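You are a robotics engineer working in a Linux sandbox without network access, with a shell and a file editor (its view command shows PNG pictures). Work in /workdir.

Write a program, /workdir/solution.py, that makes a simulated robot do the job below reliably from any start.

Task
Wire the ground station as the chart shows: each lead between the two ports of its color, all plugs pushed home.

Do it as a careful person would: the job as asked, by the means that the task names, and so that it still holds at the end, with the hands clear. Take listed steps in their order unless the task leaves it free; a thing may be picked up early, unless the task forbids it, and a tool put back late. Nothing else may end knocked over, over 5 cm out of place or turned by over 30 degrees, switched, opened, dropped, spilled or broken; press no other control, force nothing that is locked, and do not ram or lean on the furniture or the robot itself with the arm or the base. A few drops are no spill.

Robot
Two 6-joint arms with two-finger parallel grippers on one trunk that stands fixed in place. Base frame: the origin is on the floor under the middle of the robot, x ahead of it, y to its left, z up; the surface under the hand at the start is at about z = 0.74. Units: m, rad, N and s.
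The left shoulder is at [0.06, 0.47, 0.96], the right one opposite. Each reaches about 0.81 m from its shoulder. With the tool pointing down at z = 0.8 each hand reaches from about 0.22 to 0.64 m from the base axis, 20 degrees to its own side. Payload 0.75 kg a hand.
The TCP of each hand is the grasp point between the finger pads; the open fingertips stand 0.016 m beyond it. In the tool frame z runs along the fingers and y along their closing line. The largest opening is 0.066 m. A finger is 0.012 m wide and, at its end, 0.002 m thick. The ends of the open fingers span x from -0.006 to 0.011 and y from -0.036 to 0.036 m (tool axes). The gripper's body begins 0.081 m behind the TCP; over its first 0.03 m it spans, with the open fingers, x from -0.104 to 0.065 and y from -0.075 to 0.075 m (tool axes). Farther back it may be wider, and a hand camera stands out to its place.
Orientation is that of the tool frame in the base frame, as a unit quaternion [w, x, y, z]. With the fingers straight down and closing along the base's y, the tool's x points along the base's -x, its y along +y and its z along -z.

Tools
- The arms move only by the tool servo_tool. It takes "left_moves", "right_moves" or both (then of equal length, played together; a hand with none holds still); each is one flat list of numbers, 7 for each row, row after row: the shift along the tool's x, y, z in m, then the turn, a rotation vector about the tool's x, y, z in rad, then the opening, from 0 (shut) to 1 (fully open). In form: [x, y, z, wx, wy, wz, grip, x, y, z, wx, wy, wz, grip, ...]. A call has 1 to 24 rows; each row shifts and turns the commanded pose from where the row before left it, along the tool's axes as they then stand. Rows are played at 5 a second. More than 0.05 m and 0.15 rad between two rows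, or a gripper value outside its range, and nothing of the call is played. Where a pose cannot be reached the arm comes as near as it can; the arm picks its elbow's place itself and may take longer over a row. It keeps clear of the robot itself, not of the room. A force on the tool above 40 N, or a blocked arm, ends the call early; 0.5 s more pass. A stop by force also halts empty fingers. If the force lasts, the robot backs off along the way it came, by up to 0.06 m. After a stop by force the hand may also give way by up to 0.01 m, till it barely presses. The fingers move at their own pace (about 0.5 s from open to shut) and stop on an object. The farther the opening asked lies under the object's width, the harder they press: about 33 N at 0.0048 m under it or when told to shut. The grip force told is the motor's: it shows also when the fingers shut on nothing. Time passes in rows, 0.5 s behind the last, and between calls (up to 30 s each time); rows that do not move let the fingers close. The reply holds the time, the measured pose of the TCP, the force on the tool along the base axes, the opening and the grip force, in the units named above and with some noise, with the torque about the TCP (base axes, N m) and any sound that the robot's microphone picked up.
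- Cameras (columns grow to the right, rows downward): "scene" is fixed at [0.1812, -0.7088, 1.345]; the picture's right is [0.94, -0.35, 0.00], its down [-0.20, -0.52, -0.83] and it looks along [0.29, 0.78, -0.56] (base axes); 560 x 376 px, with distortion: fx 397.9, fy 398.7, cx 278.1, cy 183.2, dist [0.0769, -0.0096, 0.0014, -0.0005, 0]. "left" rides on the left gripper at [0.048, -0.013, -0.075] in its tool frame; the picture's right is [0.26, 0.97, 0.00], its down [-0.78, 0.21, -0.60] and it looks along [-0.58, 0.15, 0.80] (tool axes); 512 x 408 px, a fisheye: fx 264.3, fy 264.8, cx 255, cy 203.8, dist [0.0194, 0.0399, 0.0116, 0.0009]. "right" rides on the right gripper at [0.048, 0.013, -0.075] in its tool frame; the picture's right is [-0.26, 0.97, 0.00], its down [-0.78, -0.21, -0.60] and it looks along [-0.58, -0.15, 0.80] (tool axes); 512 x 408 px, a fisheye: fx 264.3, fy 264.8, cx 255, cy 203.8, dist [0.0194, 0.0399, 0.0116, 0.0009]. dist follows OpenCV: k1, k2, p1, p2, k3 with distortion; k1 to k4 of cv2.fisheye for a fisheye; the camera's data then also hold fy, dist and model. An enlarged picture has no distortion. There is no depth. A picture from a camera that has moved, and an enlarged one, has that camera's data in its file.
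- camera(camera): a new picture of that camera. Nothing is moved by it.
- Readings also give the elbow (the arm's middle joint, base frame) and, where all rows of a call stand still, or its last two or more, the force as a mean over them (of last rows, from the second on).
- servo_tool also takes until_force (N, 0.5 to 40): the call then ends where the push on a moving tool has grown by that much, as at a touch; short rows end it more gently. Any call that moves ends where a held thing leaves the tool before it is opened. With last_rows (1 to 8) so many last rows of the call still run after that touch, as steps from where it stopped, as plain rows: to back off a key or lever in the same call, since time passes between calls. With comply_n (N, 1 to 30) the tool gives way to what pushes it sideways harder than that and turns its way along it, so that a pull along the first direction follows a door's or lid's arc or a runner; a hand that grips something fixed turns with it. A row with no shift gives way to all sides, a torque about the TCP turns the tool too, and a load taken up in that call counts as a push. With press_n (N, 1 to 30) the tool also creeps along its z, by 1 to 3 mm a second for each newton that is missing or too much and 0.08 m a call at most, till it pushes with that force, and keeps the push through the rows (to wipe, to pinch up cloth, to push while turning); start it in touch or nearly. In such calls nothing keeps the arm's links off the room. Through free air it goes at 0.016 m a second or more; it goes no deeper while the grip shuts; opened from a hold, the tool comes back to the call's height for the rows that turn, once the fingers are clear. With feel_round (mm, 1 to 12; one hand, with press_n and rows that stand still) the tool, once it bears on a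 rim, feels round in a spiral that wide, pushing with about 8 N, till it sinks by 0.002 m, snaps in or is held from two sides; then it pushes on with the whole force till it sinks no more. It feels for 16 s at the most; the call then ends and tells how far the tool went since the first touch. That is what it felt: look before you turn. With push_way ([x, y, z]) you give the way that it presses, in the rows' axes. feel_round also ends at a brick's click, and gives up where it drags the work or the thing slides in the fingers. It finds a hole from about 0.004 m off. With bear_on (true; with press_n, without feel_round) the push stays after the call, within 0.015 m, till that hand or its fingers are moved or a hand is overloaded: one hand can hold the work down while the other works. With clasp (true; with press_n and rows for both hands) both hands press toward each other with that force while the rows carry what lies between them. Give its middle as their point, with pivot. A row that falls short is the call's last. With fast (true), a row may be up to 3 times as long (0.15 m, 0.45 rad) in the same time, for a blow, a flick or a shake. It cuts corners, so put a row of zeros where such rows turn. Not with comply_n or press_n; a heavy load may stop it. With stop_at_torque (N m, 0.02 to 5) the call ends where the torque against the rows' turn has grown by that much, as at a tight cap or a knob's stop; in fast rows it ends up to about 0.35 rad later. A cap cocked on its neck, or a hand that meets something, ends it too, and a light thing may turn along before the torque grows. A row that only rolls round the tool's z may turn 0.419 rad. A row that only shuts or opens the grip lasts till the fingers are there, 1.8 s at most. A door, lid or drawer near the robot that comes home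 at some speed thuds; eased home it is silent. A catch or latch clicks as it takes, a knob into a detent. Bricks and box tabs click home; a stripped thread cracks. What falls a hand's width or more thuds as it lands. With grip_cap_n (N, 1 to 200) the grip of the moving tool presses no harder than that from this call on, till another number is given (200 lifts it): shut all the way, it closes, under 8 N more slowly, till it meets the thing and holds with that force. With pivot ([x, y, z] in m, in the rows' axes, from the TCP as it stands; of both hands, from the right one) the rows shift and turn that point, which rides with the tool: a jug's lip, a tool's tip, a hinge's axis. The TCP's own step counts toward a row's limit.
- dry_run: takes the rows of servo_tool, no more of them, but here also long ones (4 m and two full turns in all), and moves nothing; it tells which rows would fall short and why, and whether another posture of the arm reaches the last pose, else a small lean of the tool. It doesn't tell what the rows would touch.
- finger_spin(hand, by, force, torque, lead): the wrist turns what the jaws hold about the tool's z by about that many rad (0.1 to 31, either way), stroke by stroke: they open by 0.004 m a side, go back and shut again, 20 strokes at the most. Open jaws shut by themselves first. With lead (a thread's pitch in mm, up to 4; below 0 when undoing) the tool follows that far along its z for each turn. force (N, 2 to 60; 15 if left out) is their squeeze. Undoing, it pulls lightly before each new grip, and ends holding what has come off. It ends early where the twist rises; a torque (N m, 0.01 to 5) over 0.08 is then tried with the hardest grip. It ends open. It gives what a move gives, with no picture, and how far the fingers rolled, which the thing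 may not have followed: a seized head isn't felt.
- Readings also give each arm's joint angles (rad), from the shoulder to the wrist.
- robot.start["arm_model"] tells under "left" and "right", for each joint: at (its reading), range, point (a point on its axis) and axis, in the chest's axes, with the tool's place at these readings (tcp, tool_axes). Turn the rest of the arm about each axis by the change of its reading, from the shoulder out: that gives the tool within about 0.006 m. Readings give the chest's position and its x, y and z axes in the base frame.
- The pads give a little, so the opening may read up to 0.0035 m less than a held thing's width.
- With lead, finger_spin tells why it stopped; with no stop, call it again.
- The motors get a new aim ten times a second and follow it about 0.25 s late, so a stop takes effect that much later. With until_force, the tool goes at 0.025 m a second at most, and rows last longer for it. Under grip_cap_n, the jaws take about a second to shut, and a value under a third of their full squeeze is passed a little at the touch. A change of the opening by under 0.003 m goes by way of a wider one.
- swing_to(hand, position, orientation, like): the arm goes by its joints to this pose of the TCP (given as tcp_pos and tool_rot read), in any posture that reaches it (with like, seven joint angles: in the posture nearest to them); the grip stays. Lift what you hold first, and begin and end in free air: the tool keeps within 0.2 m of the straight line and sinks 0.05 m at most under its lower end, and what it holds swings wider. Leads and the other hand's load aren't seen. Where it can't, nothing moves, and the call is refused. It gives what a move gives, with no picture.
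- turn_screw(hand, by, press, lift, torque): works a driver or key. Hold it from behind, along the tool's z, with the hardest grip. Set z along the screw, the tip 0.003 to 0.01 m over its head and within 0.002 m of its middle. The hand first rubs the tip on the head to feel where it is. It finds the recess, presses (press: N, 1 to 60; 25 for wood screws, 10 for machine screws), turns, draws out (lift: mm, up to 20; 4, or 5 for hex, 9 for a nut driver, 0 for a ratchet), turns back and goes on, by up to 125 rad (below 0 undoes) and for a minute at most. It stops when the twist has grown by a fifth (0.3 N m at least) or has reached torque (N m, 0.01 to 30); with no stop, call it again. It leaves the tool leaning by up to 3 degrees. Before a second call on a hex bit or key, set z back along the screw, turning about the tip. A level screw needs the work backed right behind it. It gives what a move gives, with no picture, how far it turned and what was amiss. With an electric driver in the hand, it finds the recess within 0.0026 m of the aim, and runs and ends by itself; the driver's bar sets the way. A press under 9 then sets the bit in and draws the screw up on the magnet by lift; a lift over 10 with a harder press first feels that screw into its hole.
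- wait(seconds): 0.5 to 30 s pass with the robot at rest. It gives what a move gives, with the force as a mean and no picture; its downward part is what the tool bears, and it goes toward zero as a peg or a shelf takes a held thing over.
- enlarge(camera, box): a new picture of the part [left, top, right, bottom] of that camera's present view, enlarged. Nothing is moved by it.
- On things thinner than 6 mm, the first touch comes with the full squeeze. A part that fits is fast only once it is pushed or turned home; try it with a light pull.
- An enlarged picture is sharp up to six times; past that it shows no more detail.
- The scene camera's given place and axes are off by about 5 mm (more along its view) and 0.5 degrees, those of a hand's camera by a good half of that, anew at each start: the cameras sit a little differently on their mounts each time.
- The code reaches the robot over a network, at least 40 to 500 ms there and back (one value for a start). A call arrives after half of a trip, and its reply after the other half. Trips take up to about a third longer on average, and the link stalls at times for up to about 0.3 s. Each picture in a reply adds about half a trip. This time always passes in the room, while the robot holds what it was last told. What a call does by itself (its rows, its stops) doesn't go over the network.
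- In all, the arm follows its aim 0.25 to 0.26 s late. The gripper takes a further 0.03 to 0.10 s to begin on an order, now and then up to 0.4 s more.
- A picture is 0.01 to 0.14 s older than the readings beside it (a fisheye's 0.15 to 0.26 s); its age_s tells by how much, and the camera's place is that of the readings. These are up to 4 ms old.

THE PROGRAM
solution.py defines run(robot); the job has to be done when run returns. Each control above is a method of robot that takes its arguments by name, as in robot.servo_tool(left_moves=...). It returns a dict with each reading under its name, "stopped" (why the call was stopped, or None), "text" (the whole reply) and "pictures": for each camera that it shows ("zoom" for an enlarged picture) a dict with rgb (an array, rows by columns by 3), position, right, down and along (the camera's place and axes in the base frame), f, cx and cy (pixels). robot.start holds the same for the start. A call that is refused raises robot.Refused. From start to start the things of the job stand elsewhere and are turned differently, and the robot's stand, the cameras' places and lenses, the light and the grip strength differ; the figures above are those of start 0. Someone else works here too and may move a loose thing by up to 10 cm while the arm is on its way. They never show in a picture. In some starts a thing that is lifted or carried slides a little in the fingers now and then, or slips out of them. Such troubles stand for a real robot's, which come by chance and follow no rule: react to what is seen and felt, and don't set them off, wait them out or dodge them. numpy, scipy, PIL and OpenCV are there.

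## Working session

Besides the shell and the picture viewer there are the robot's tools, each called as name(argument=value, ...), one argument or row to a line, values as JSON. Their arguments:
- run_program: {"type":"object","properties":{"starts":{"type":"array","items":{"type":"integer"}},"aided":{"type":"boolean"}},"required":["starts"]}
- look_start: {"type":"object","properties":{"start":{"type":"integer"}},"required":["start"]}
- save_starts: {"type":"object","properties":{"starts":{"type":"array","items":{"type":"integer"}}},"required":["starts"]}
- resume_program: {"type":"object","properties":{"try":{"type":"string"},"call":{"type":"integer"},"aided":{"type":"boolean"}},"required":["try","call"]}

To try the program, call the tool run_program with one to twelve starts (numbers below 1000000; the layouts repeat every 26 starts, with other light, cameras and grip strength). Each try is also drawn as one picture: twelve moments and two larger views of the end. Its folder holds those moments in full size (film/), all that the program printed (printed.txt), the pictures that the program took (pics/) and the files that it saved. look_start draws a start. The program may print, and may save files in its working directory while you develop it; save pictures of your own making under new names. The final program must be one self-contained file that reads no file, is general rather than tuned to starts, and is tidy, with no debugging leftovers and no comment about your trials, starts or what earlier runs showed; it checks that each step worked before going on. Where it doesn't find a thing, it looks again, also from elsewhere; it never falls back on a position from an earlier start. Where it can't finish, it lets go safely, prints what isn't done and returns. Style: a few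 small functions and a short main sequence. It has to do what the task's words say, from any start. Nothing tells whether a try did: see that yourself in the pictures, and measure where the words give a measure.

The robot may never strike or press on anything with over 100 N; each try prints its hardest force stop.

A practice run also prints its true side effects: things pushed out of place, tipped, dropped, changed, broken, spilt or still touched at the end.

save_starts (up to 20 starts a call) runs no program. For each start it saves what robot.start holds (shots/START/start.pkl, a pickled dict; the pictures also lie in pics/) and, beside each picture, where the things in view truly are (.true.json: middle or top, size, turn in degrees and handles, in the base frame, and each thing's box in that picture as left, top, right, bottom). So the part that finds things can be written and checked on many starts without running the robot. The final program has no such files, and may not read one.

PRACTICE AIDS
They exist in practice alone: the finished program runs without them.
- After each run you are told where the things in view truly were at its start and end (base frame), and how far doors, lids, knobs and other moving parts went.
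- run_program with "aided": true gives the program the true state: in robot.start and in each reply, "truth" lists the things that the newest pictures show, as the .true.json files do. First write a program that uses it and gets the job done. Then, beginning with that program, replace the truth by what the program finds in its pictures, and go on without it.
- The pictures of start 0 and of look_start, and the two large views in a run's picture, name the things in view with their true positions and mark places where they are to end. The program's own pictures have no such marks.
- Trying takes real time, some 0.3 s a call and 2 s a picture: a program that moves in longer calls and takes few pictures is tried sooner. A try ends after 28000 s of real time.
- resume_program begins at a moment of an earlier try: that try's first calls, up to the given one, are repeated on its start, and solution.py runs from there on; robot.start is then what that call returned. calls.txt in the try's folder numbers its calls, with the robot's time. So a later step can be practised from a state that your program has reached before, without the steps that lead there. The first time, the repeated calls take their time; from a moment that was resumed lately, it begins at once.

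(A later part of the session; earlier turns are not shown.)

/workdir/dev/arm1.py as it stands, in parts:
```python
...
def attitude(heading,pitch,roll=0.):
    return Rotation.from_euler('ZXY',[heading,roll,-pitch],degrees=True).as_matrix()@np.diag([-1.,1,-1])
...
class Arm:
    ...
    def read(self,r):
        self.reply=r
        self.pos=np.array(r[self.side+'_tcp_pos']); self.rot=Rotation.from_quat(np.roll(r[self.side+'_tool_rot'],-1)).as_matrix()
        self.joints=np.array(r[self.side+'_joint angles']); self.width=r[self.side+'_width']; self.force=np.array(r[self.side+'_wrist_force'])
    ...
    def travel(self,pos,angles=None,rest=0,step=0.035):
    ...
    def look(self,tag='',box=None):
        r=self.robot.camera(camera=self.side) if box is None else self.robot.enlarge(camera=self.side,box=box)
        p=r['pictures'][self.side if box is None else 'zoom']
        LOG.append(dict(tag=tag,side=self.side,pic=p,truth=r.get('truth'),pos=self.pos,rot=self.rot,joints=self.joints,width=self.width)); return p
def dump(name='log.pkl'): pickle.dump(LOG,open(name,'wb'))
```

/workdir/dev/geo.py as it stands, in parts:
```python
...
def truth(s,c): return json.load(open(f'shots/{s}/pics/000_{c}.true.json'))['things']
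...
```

```bash
cd /workdir && ls runs/009_start1 runs/009_start1/pics && cat grid.py && cat shots/1/pics/*scene*.true.json | head -c 5000
```

```text
runs/009_start1:
calls.txt
film
film.png
log.pkl
pics
printed.txt
solution.py

runs/009_start1/pics:
000_left.json
000_left.png
000_right.json
000_right.png
000_scene.json
000_scene.png
002_left.json
002_left.png
004_left.json
004_left.png
007_right.json
007_right.png
009_right.json
009_right.png
011_left.json
011_left.png
015_right.json
015_right.png
import sys,cv2,numpy as np,os
# usage: grid.py out cols size files...   (files ending ! are not rotated)
out,cols,size=sys.argv[1],int(sys.argv[2]),int(sys.argv[3]); ims=[]
for f in sys.argv[4:]:
    rot=not f.endswith('!'); f=f.rstrip('!'); im=cv2.imread(f)
    if rot: im=im[::-1,::-1].copy()
    s=size/max(im.shape[:2]); im=cv2.resize(im,None,fx=s,fy=s,interpolation=cv2.INTER_AREA if s<1 else cv2.INTER_CUBIC)
    c=np.zeros((size,size,3),np.uint8); c[:im.shape[0],:im.shape[1]]=im[:size,:size]
    cv2.putText(c,os.path.basename(f)[:-4],(5,18),0,0.55,(255,0,255),2); ims.append(c)
while len(ims)%cols: ims.append(ims[0]*0)
cv2.imwrite(out,np.vstack([np.hstack(ims[i:i+cols]) for i in range(0,len(ims),cols)]))
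{"time_s": 0.0, "things": [{"name": "red lead", "centre": [0.318, 0.121, 0.743], "corners": [[0.294, 0.344, 0.746], [0.366, -0.095, 0.746], [0.366, -0.095, 0.746], [0.294, 0.344, 0.746]], "top_z": 0.746, "box": [176, 166, 308, 248]}, {"name": "red plug", "centre": [0.291, 0.364, 0.746], "size": [0.013, 0.013, 0.046], "yaw": -173.0, "tilt": 90, "foot_top_z": [0.738, 0.754], "box": [164, 158, 177, 168]}, {"name": "red plug", "centre": [0.377, -0.113, 0.746], "size": [0.013, 0.013, 0.046], "yaw": -150.0, "tilt": 89, "foot_top_z": [0.737, 0.755], "box": [308, 245, 325, 252]}, {"name": "blue lead", "centre": [0.357, -0.007, 0.743], "corners": [[0.318, 0.205, 0.749], [0.355, -0.222, 0.746], [0.355, -0.222, 0.746], [0.318, 0.205, 0.749]], "top_z": 0.749, "box": [217, 191, 343, 282]}, {"name": "blue plug", "centre": [0.313, 0.225, 0.75], "size": [0.013, 0.013, 0.046], "yaw": -163.0, "tilt": 92, "foot_top_z": [0.741, 0.759], "box": [203, 183, 218, 191]}, {"name": "blue plug", "centre": [0.357, -0.243, 0.746], "size": [0.013, 0.013, 0.046], "yaw": -175.0, "tilt": 90, "foot_top_z": [0.738, 0.754], "box": [343, 281, 357, 292]}, {"name": "yellow lead", "centre": [0.457, 0.023, 0.743], "corners": [[0.438, -0.203, 0.746], [0.438, -0.203, 0.746], [0.475, 0.249, 0.746], [0.475, 0.249, 0.746]], "top_z": 0.746, "box": [243, 143, 342, 240]}, {"name": "yellow plug", "centre": [0.477, 0.272, 0.746], "size": [0.013, 0.013, 0.05], "yaw": 175.0, "tilt": 90, "foot_top_z": [0.738, 0.754], "box": [233, 133, 245, 144]}, {"name": "yellow plug", "centre": [0.436, -0.226, 0.746], "size": [0.013, 0.013, 0.05], "yaw": 175.0, "tilt": 90, "foot_top_z": [0.738, 0.754]}, {"name": "green lead", "centre": [0.242, 0.0, 0.743], "corners": [[0.248, 0.227, 0.746], [0.236, -0.227, 0.746], [0.236, -0.227, 0.746], [0.248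, 0.227, 0.746]], "top_z": 0.746, "box": [193, 204, 315, 318]}, {"name": "green plug", "centre": [0.248, 0.25, 0.746], "size": [0.013, 0.013, 0.05], "yaw": 179.0, "tilt": 90, "foot_top_z": [0.738, 0.754], "box": [182, 192, 195, 204]}, {"name": "green plug", "centre": [0.236, -0.25, 0.746], "size": [0.013, 0.013, 0.05], "yaw": 179.0, "tilt": 90, "foot_top_z": [0.738, 0.754], "box": [314, 317, 330, 332]}, {"name": "blue stick end", "centre": [0.395, 0.415, 0.759], "size": [0.014, 0.014, 0.018], "yaw": -90.0, "tilt": 0, "foot_top_z": [0.75, 0.768]}, {"name": "peg block", "centre": [0.42, 0.415, 0.747], "size": [0.028, 0.08, 0.015], "yaw": -90.0, "tilt": 0, "foot_top_z": [0.74, 0.755]}, {"name": "stick gimbal", "centre": [0.38, 0.485, 0.762], "size": [0.04, 0.04, 0.045], "yaw": -90.0, "tilt": 0, "foot_top_z": [0.74, 0.785]}]}
```

```bash
cd /workdir && python3 grid.py v/g.png 4 512 runs/009_start1/pics/{002_left,011_left,015_right,009_right}.png runs/009_start10/pics/{004_left,011_left,015_right,009_right}.png runs/009_start18/pics/{004_left,011_left,015_right,009_right}.png
```

```text
[ WARN:0@0.068] global loadsave.cpp:275 findDecoder imread_('runs/009_start10/pics/011_left.png'): can't open/read file: check file path/integrity
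Traceback (most recent call last):
  File "/workdir/grid.py", line 6, in <module>
    if rot: im=im[::-1,::-1].copy()
               ~~^^^^^^^^^^^
TypeError: 'NoneType' object is not subscriptable
```

View /workdir/v/g.png

```text
The path /workdir/v/g.png does not exist. Please provide a valid path.
```

View /workdir/start0/pics/000_scene.png

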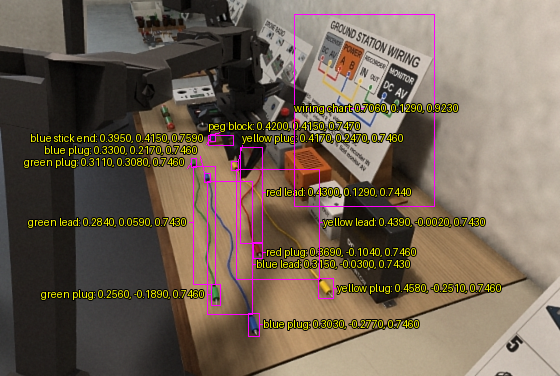

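```bash
cd /workdir && for s in 1 5 10 18; do ls runs/009_start$s/pics/*.png | xargs -n1 basename | tr '\n' ' '; echo; done; F=""; for s in 1 10 18; do l=($(ls runs/009_start$s/pics/0*_left.png)); r=($(ls runs/009_start$s/pics/0*_right.png)); F="$F ${l[2]} ${l[3]} ${r[3]} ${r[2]}"; done; python3 grid.py v/g.png 4 512 $F
```

```text
000_left.png 000_right.png 000_scene.png 002_left.png 004_left.png 007_right.png 009_right.png 011_left.png 015_right.png 
000_left.png 000_right.png 000_scene.png 002_left.png 004_left.png 007_right.png 009_right.png 011_left.png 015_right.png 
000_left.png 000_right.png 000_scene.png 002_left.png 004_left.png 007_right.png 009_right.png 012_left.png 016_right.png 
000_left.png 000_right.png 000_scene.png 002_left.png 004_left.png 007_right.png 009_right.png 011_left.png 015_right.png 
```

View /workdir/v/g.png

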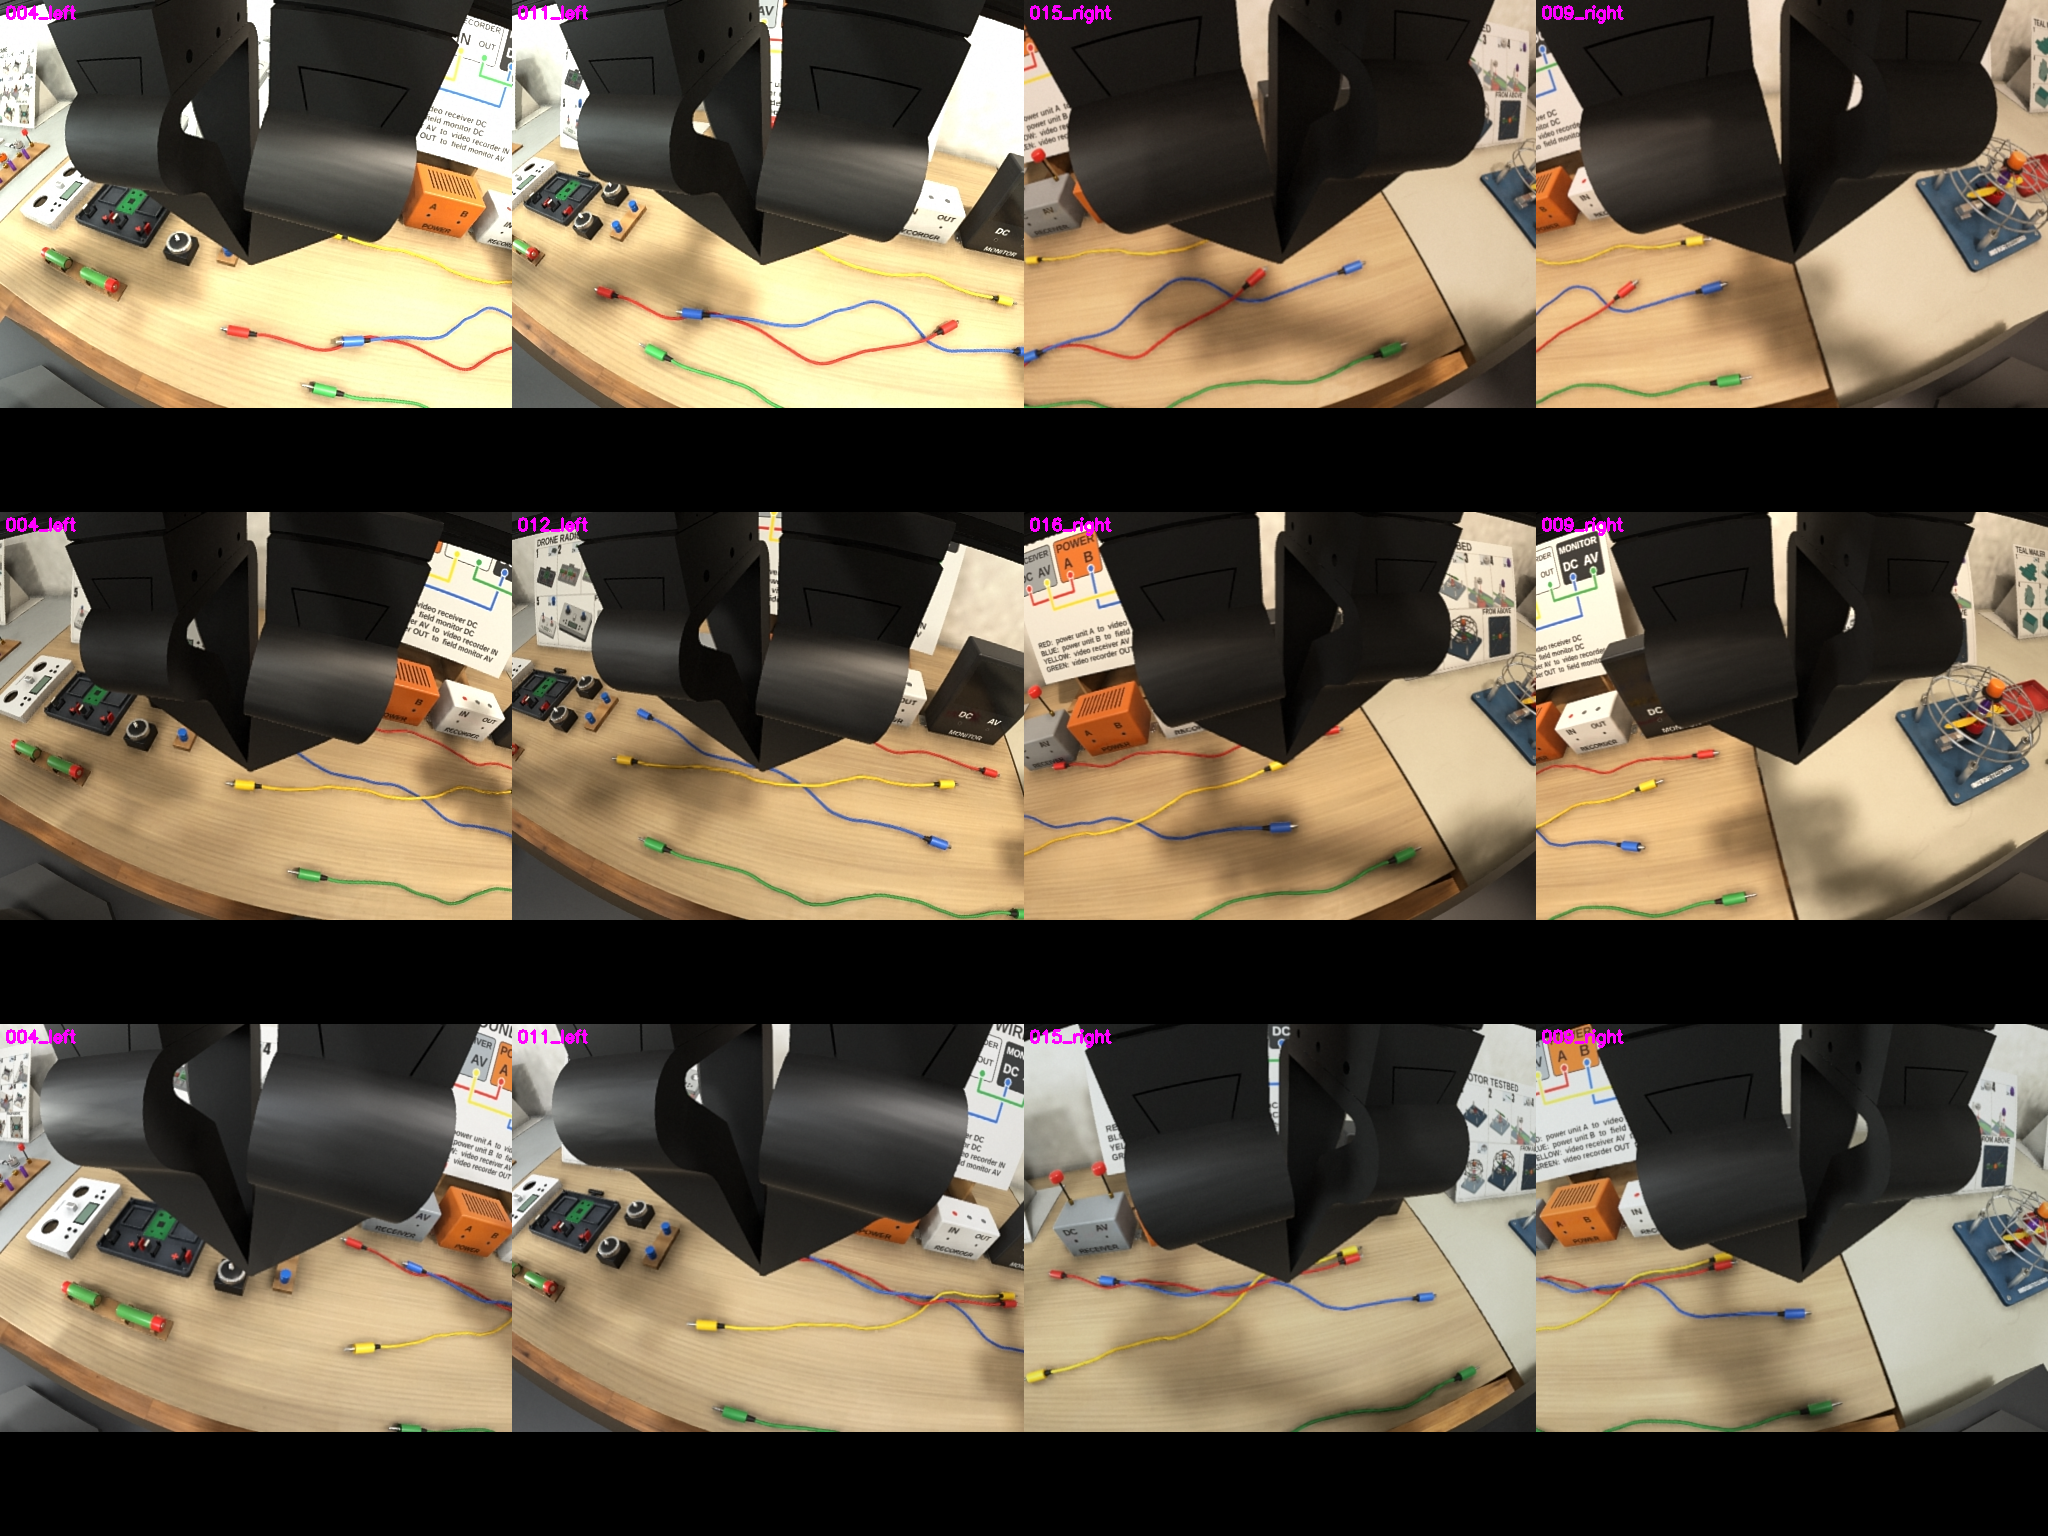

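```bash
cd /workdir && F=""; for s in 1 10 18; do F="$F runs/009_start$s/pics/002_left.png runs/009_start$s/pics/000_left.png runs/009_start$s/pics/000_right.png runs/009_start$s/pics/007_right.png"; done; python3 grid.py v/g.png 4 512 $F; ls runs/005_start0/pics runs/006_start0/pics runs/004_start0/pics | grep png | tr '\n' ' '
```

```text
000_left.png 000_right.png 000_scene.png 004_left.png 007_left.png 008_zoom.png 009_zoom.png 029_left.png 030_zoom.png 035_right.png 036_zoom.png 037_zoom.png 039_right.png 040_zoom.png 000_left.png 000_right.png 000_scene.png 004_left.png 005_zoom.png 008_left.png 009_zoom.png 017_left.png 018_zoom.png 019_right.png 020_zoom.png 024_left.png 025_zoom.png 026_right.png 027_zoom.png 029_left.png 030_zoom.png 031_right.png 032_zoom.png 034_left.png 035_zoom.png 038_left.png 039_zoom.png 040_right.png 041_zoom.png 044_left.png 045_zoom.png 046_right.png 047_zoom.png 000_left.png 000_right.png 000_scene.png 005_left.png 006_zoom.png 009_left.png 010_zoom.png 014_left.png 015_zoom.png 018_left.png 019_zoom.png 022_left.png 023_zoom.png 027_left.png 028_zoom.png 031_left.png 032_zoom.png 036_left.png 037_zoom.png 042_right.png 043_zoom.png 046_right.png 047_zoom.png 051_right.png 052_zoom.png 055_right.png 056_zoom.png 059_right.png 060_zoom.png 061_zoom.png 062_zoom.png 063_zoom.png 065_zoom.png 
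```

View /workdir/v/g.png

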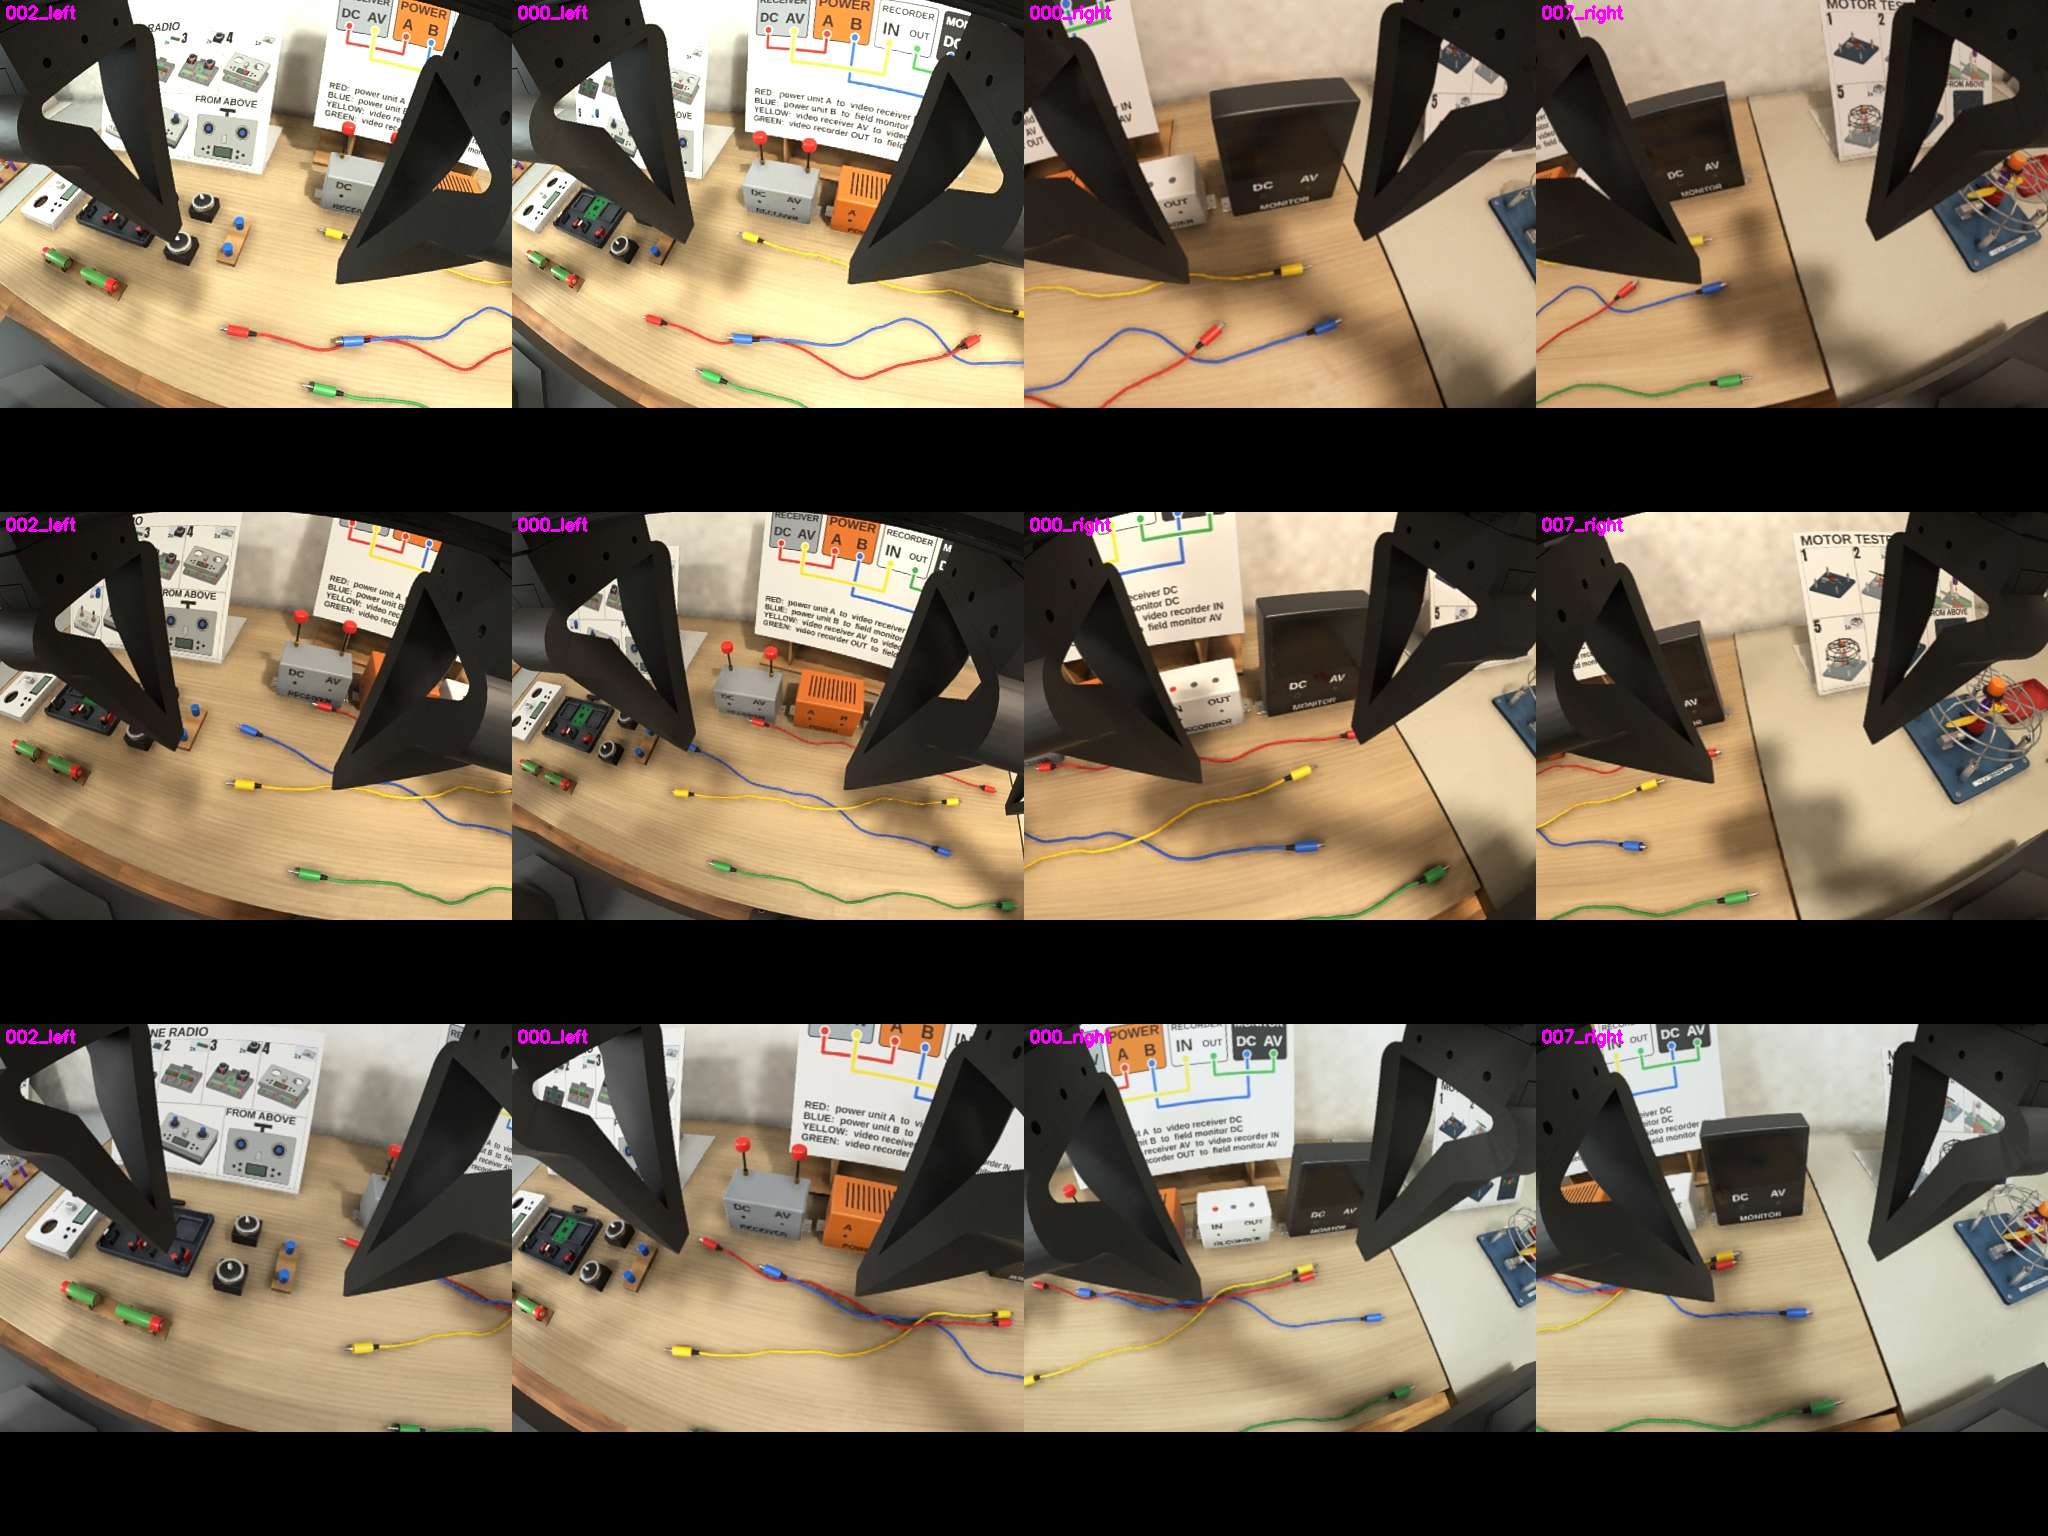

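```bash
cd /workdir && python3 grid.py v/g.png 4 512 runs/005_start0/pics/{004_left,005_zoom,008_left,009_zoom,029_left,030_zoom,038_left,039_zoom}.png runs/006_start0/pics/{042_right,043_zoom,059_right,060_zoom}.png 2>&1; ls runs/005_start0/pics | grep png | tr '\n' ' '; echo; ls runs/006_start0/pics | grep png | tr '\n' ' ';echo; ls runs/007_start0/pics runs/008_start0/pics | grep png | tr '\n' ' '
```

```text
000_left.png 000_right.png 000_scene.png 004_left.png 005_zoom.png 008_left.png 009_zoom.png 017_left.png 018_zoom.png 019_right.png 020_zoom.png 024_left.png 025_zoom.png 026_right.png 027_zoom.png 029_left.png 030_zoom.png 031_right.png 032_zoom.png 034_left.png 035_zoom.png 038_left.png 039_zoom.png 040_right.png 041_zoom.png 044_left.png 045_zoom.png 046_right.png 047_zoom.png 
000_left.png 000_right.png 000_scene.png 005_left.png 006_zoom.png 009_left.png 010_zoom.png 014_left.png 015_zoom.png 018_left.png 019_zoom.png 022_left.png 023_zoom.png 027_left.png 028_zoom.png 031_left.png 032_zoom.png 036_left.png 037_zoom.png 042_right.png 043_zoom.png 046_right.png 047_zoom.png 051_right.png 052_zoom.png 055_right.png 056_zoom.png 059_right.png 060_zoom.png 061_zoom.png 062_zoom.png 063_zoom.png 065_zoom.png 
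045_left.png 053_left.png 061_left.png 066_left.png 067_zoom.png 068_right.png 069_zoom.png 072_left.png 073_zoom.png 074_right.png 075_zoom.png 078_left.png 079_zoom.png 080_right.png 081_zoom.png 091_left.png 092_zoom.png 093_right.png 094_zoom.png 099_left.png 100_zoom.png 101_right.png 102_zoom.png 
```

```bash
cd /workdir && python3 grid.py v/g.png 4 512 runs/005_start0/pics/{008_left,009_zoom,017_left,018_zoom,029_left,030_zoom,038_left,039_zoom}.png runs/006_start0/pics/{022_left,023_zoom,046_right,047_zoom,055_right,056_zoom,059_right,060_zoom}.png 2>&1
```

```text
(no output)
```

View /workdir/v/g.png

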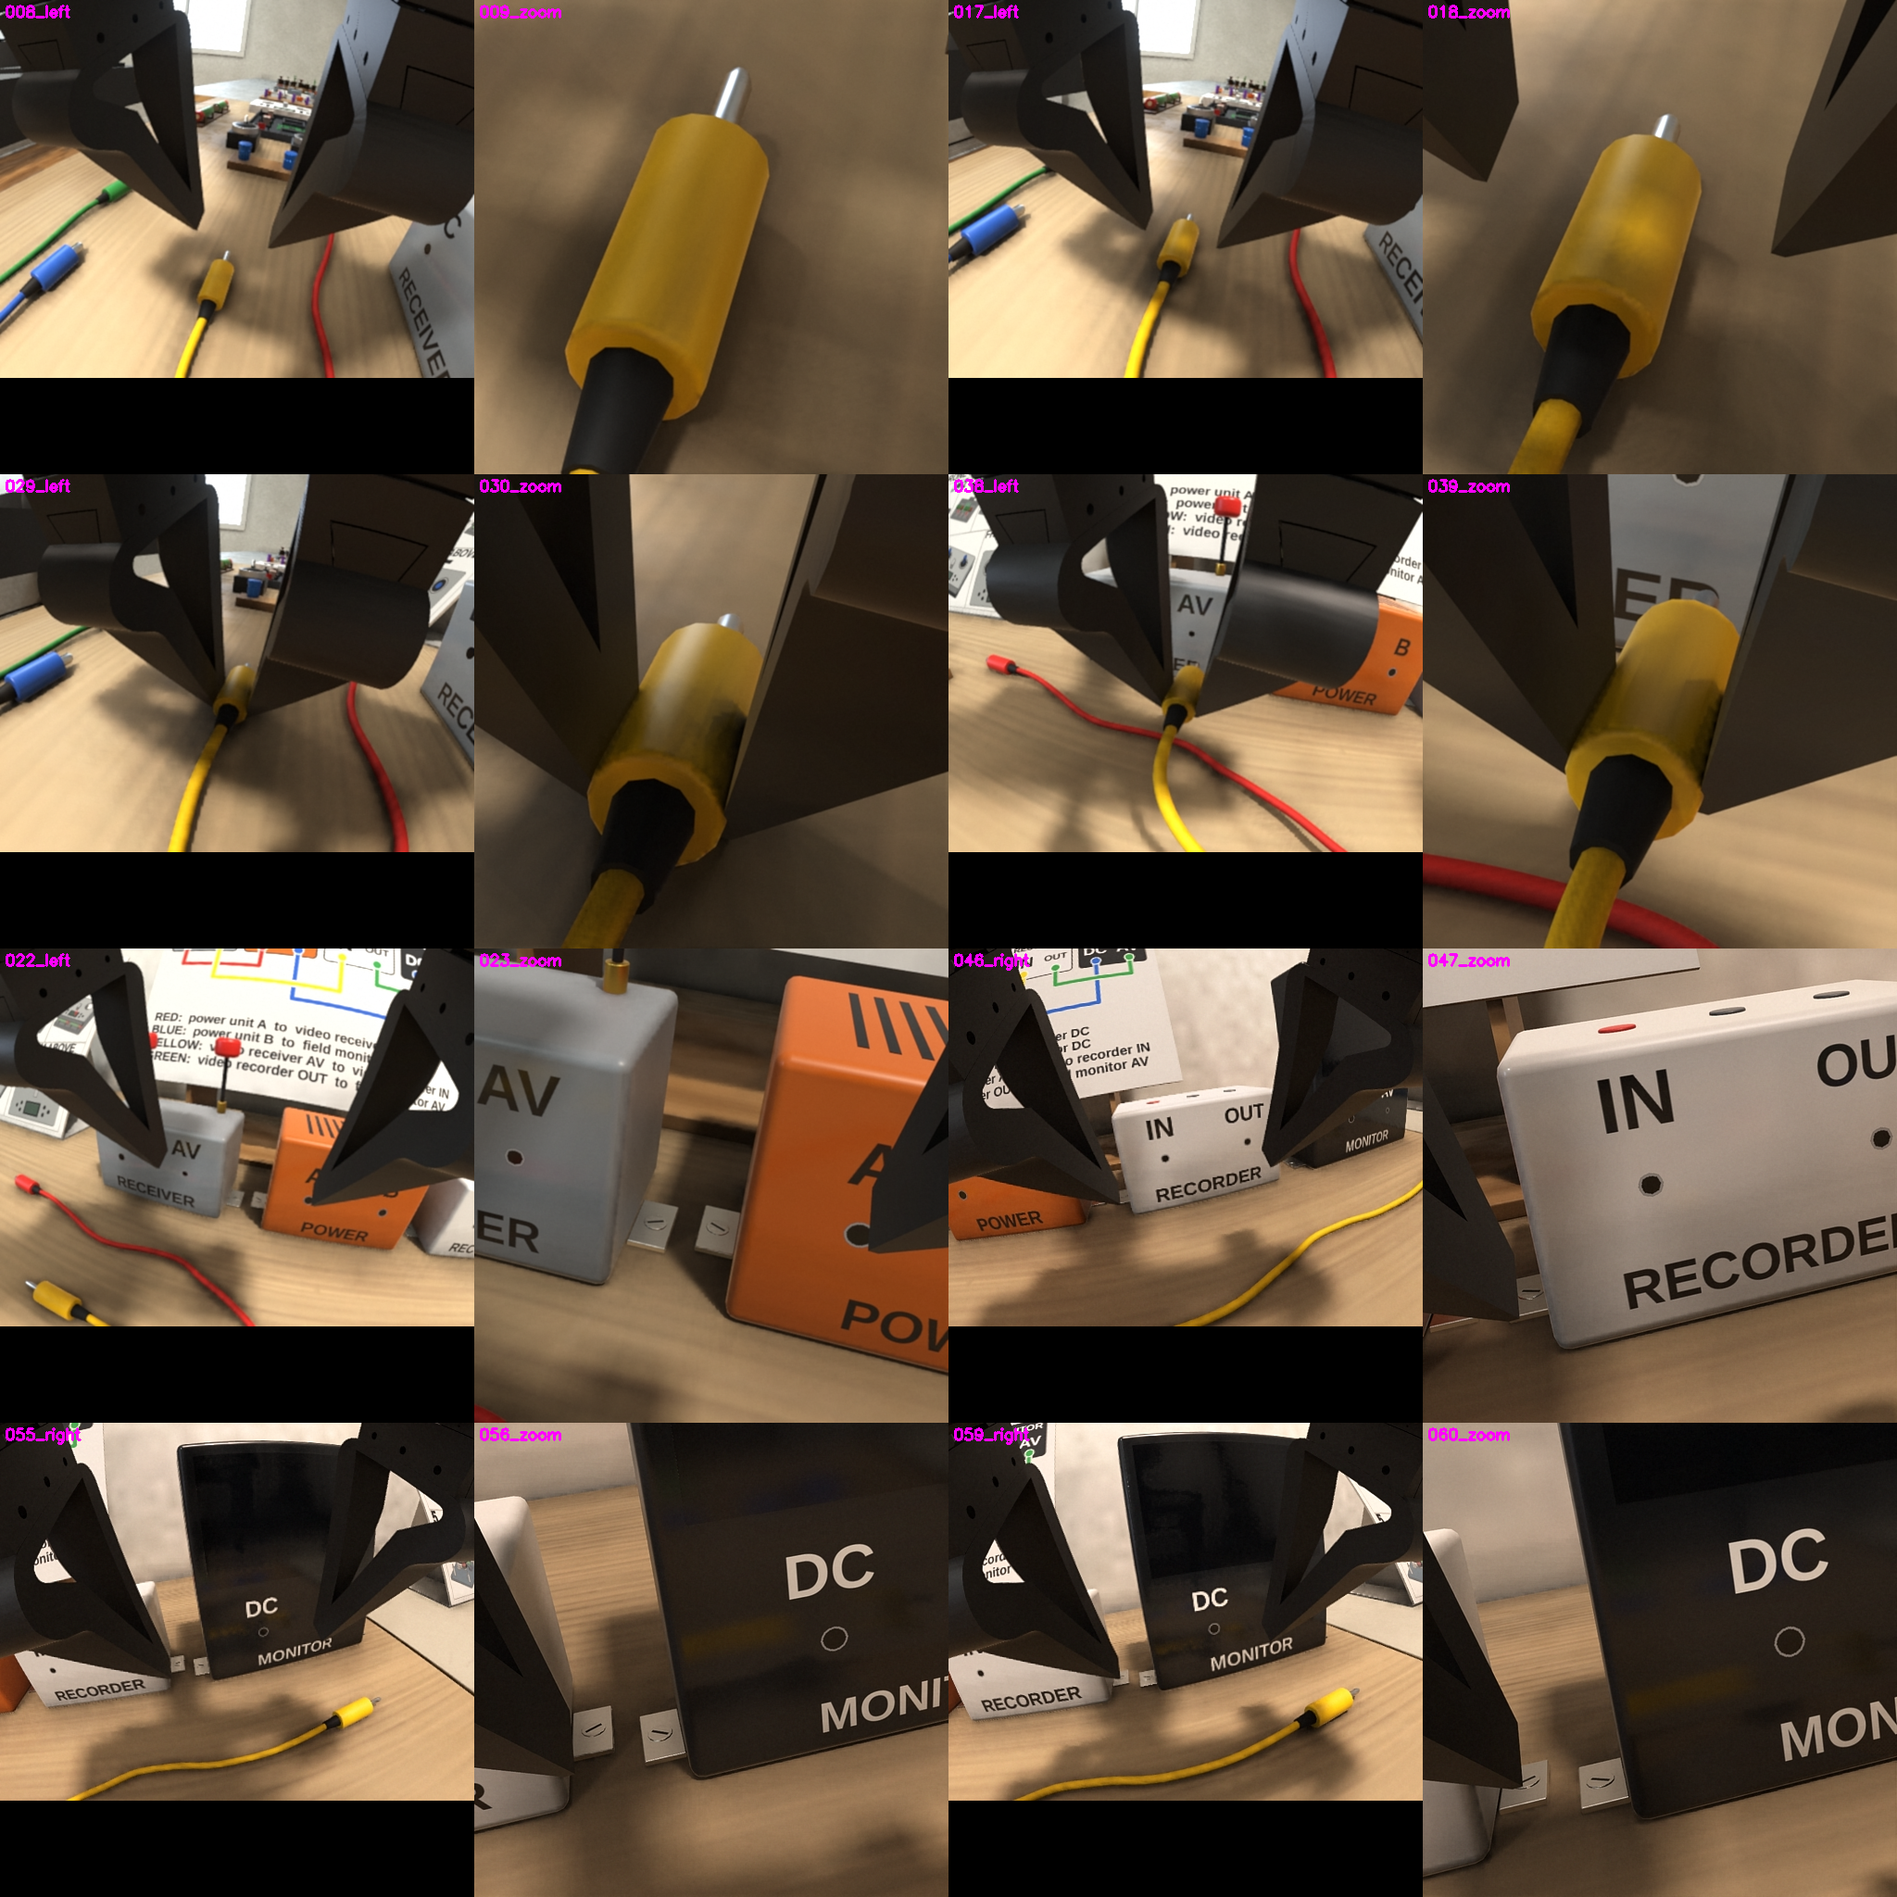

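```bash
cd /workdir && cat dev/e5.py && cat > dev/a4.py <<'E'
import sys; sys.path.insert(0,'dev')
from geo import *
for s in range(26):
    T={}
    off=None
    for c in ('scene','left','right'):
        for t in truth(s,c):
            if t['name']=='peg block': off=t['centre'][1]-0.415
            if 'plug' in t['name']: T[(t['name'][0],'L' if t['centre'][1]>0.03 else 'R')]=t
            if 'lead' in t['name']: T[(t['name'][0],'m')]=t
    row=f'{s:2d} {off if off is not None else 9:+.2f} '
    for c in 'rbyg':
        for k in 'LmR':
            t=T.get((c,k))
            if t is None: row+='   ---------   ' if k!='m' else ' --- '
            elif k=='m': row+=f" {t['centre'][0]*1000:.0f} "
            else: row+=f" {t['centre'][0]*1000:3.0f},{t['centre'][1]*1000:4.0f},{(t['yaw']-90+180)%360-180 if k=='L' else (t['yaw']+90+180)%360-180:4.0f}{'*' if t['centre'][0]>0.45 else ' '}"
        row+='|'
    print(row)
E
python3 dev/a4.py
```

```text
def run(robot):
    L=Arm(robot,'left'); Rr=Arm(robot,'right'); L.g=0
    Rg=ori(0,25); p0=L.mp.copy()
    def show():
        r=L.r; print('   ',L.mp,'T',r['left_ft_torque'],'F',r['left_wrist_force'],r.get('left_mean force'),'rot',np.degrees(Rot.from_matrix(L.mR@Rg.T).as_rotvec()).round(1),held(r,'yellow plug',L.mp),[l for l in r['text'].split('\n') if ':' not in l or 'sound' in l or 'heard' in l])
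    for i in range(16):
        L.go(L.p+[0.002,0,0]+np.array([0,0.21+0.001-L.mp[1],0.7925-L.mp[2]])*0.7, Rot.from_rotvec(0.8*Rot.from_matrix(Rg@L.mR.T).as_rotvec()).as_matrix()@L.R,hold=1); show()
        if L.r['stopped'] or abs(L.r['left_wrist_force'][0])>30: break
    r=look(robot,L,L.mp+0.012*L.R[:,2],60); print(held(r,'yellow plug',L.mp)); look(robot,Rr,L.mp+[0.02,0,0],43)
    L.go(L.mp.copy(),L.mR.copy(),hold=2); show()
    r=L.go(g=0.45,hold=2); show()
    r=L.go(L.p+[-0.02,0,0.04],hold=2)
    r=look(robot,L,[0.52,0.21,0.775],60); print(held(r,'yellow plug',L.mp)); look(robot,Rr,[0.52,0.21,0.775],43)
    dump()
 0 +0.00  488, 363,  87* 430  369,-104, -92 | 330, 217,  87  315  303,-277, -93 | 417, 247,  91  439  458,-251, -86*| 311, 308,  84  284  256,-189, -96 |
 1 +0.00  291, 364,  97  318  377,-113, -60 | 313, 225, 107  357  357,-243, -85 | 477, 272,  85* 457  436,-226, -95 | 248, 250,  89  242  236,-250, -91 |
 2 +9.00  343, 366, 100  405  467,-112, -76*| 392, 361,  85  349  304,-124, -98 | 402, 269,  80  357  332,-224, -89 | 334, 244,  85  355  375,-247, -90 |
 3 +0.05  450, 408,  80  407  367, -80, -97 | 340, 264,  95  358  379,-230, -85 | 473, 315,  87* 461  446,-184, -93 | 315, 368,  87  302  289,-132, -93 |
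 4 +0.00  444, 335, -97  418  389,-159,  83 | 299, 263,  92  305  317,-221, -80 | 319, 338, 100  371  433,-147, -77 | 289, 184,  81  291  305,-309, -87 |
 5 +0.00  423, 313,  97  445  496,-173, -77*| 339, 312,  88  331  324,-183, -92 | 515, 209,  78* 463  394,-276,-108 | 275, 350,  90  276  278,-150, -90 |
 6 +0.05  481, 350,  77* 427  372,-133,-103 | 362, 354,  87  346  332,-140, -93 | 498, 240,  77* 442  384,-247,-103 | 281, 329,  89  277  272,-171, -91 |
 7 +0.00  491, 275,  95* 454  394,-201, -97 | 345, 359,  97  379  419,-132, -82 | 415, 220, 100  456  487,-274, -81*| 272, 345,  90  273  274,-155, -90 |
 8 +0.00  296, 371,  96  318  348,-122, -82 | 333, 246,  84  326  324,-248, -89 | 390, 208,  97  422  451,-288, -83*| 245, 188,  91  248  251,-312, -89 |
 9 +0.00  364, 327,  97  403  468,-157, -71*| 236, 340,  92  258  281,-152, -88 | 490, 273,  81* 443  395,-218, -95 | 284, 254,  76  248  251,-237, -85 |
10 +9.00  522, 262,  83* 493  464,-230, -97*| 439, 373,  78  385  333,-111,-102 | 348, 358,  99  389  427,-135, -81 | 249, 253,  90  247  245,-247, -90 |
11 +0.00  369, 281,  90  366  377,-214, -87 | 340, 349,  93  366  392,-144, -84 | 500, 323,  84* 474  446,-174, -96 | 274, 199,  96  300  325,-298, -84 |
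12 +0.00  374, 352,  98  433  507,-127, -75*| 460, 219,  46* 386  360,-244,-104 | 405, 270,  77  429  465,-224, -83*| 343, 240,  84  315  287,-257, -96 |
13 -0.05  317, 270,  97  349  381,-219, -85 | 424, 284,  79  360  313,-194, -92 | 411, 157,  85  410  419,-343, -88 | 241, 172,  97  273  304,-324, -83 |
14 -0.10  467, 161,  80* 417  369,-321, -98 | 485,  83,  79* 428  367,-394,-102 | 406, 132,  93  436  456,-365, -86*| 308, 194,  87  296  284,-305, -93 |
15 +0.05  287, 442, 101  336  385, -44, -79 | 306, 281,  92  313  322,-214, -88 | 490, 277,  79* 442  392,-213,-101 | 233, 366,  91  237  240,-134, -89 |
16 +0.10  333, 407,  94  350  368, -87, -86 | 296, 290,  98  328  363,-201, -82 | 401, 401,  93  414  424, -99, -87 | 281, 473,  88  271  262, -27, -92 |
17 +0.00  479, 281, 103* 430  374,-171, -87 | 394, 338,  81  354  317,-151, -99 | 426, 237,  84  420  417,-263, -91 | 282, 321,  89  275  269,-179, -91 |
18 -0.10  490, 216,  76* 447  445,-273, -82 | 467, 109,  75* 411  351,-363, -99 | 321, 198, 103  393  461,-277, -82*| 227, 133,  90  226  225,-367, -90 |
19 +0.00  418, 311,  98  452  487,-179, -82*| 295, 274, 100  325  332,-212, -85 | 336, 326, 101  384  430,-165, -79 | 261, 244, 101  331  378,-232, -91 |
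20 +0.10  515, 430,  85* 494  473, -64, -95*| 330, 362,  92  338  348,-133, -88 | 455, 388,  82* 423  389,-108, -98 | 245, 352,  95  268  291,-146, -85 |
21 +0.00  406, 310,  97  435  463,-180, -83*| 304, 259,  91  306  310,-236, -89 | 513, 240,  80* 453  402,-244, -90 | 235, 284,  95  255  275,-214, -85 |
22 +9.00  488, 221,  78* 426  381,-257, -95 | 301, 349,  98  350  389,-134, -84 | 439, 262,  87  437  443,-233, -92 | 331, 423,  92  331  344, -73, -82 |
23 +9.00  389, 260,  86  371  353,-234, -94 | 425, 311,  87  410  398,-183, -93 | 444, 220,  96  470  494,-277, -84*| 352, 318,  80  309  265,-175,-100 |
24 +0.00  303, 341, 101  350  396,-146, -79 | 325, 181,  85  301  280,-312, -95 | 495, 299,  85* 473  448,-198, -95 | 247, 257,  90  245  243,-243, -90 |
25 +0.05  308, 365, 101  350  398,-120, -84 | 440, 371,  78  379  333,-110, -95 | 456, 246,  79* 396  366,-239, -84 | 242, 257,  89  237  233,-243, -91 |
```

```bash
cd /workdir && sed -i 's/^        print(self.side,.travel.*$/        pass/' dev/arm1.py && cat > dev/e7.py <<'E'
def run(robot):
    L,R=Arm(robot,'left'),Arm(robot,'right')
    off=0
    for t in robot.start['truth']:
        if t['name']=='peg block': off=t['centre'][1]-0.415
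    print('off',off)
    def zoom(A,tag,point,half):
        cam=robot.start['pictures'][A.side]
        m={'left':1,'right':-1}[A.side]
        C=np.array([0.048,-0.013*m,-0.075]); M=np.array([[0.26*m,0.97,0],[-0.78,0.21*m,-0.6],[-0.58,0.15*m,0.8]])
        X=M@(A.rot.T@(point-A.pos)-C); r=np.hypot(*X[:2]); uv=np.arctan2(r,X[2])*X[:2]/r*cam['f']+[cam['cx'],cam['cy']]
        uv=np.clip(uv,[half,half*0.75],[512-half,408-half*0.75])
        A.look(tag,[int(uv[0]-half),int(uv[1]-half*0.75),int(uv[0]+half),int(uv[1]+half*0.75)])
    for A,s in ((L,1),(R,-1)):
        A.travel([0.26,s*0.25,0.97],(0,0,0),rest=2); A.look('wideA')
        A.travel([0.36,s*0.25,0.97],(0,15,0),rest=2); A.look('wideB')
    for A,s,boxes in ((L,1,(0.24,0.085,-0.07)),(R,-1,(-0.24,-0.07,0.085))):
        for y in (0.30,0.18,0.06):
            A.travel([0.34,s*y,0.88],(0,20,0),rest=2); zoom(A,'sweep',np.array([0.53,s*y,0.78]),130)
        for b in boxes:
            y=b+off
            if s*y<-0.04: continue
            roll=-s*15 if s*y<0.05 else 0
            for x,z,p in ((0.42,0.80,30),(0.46,0.80,30),(0.44,0.78,45)):
                A.travel([x,y,z],(0,p,roll),rest=2); zoom(A,f'face {b} {x}',np.array([0.53,y,0.78]),110)
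                print(A.side,b,A.pos,A.joints.round(2))
        A.travel([0.36,A.pos[1],0.9],(0,15,0)); A.travel([0.26,s*0.35,0.97],(0,0,0))
    dump()
E
cat dev/arm1.py dev/e7.py > solution.py; python3 - <<'E'
import sys; sys.path.insert(0,'dev')
exec(open('dev/arm1.py').read())
print(attitude(0,30,15)[:,2])
E
```

```text
[ 0.5     0.2241 -0.8365]
```

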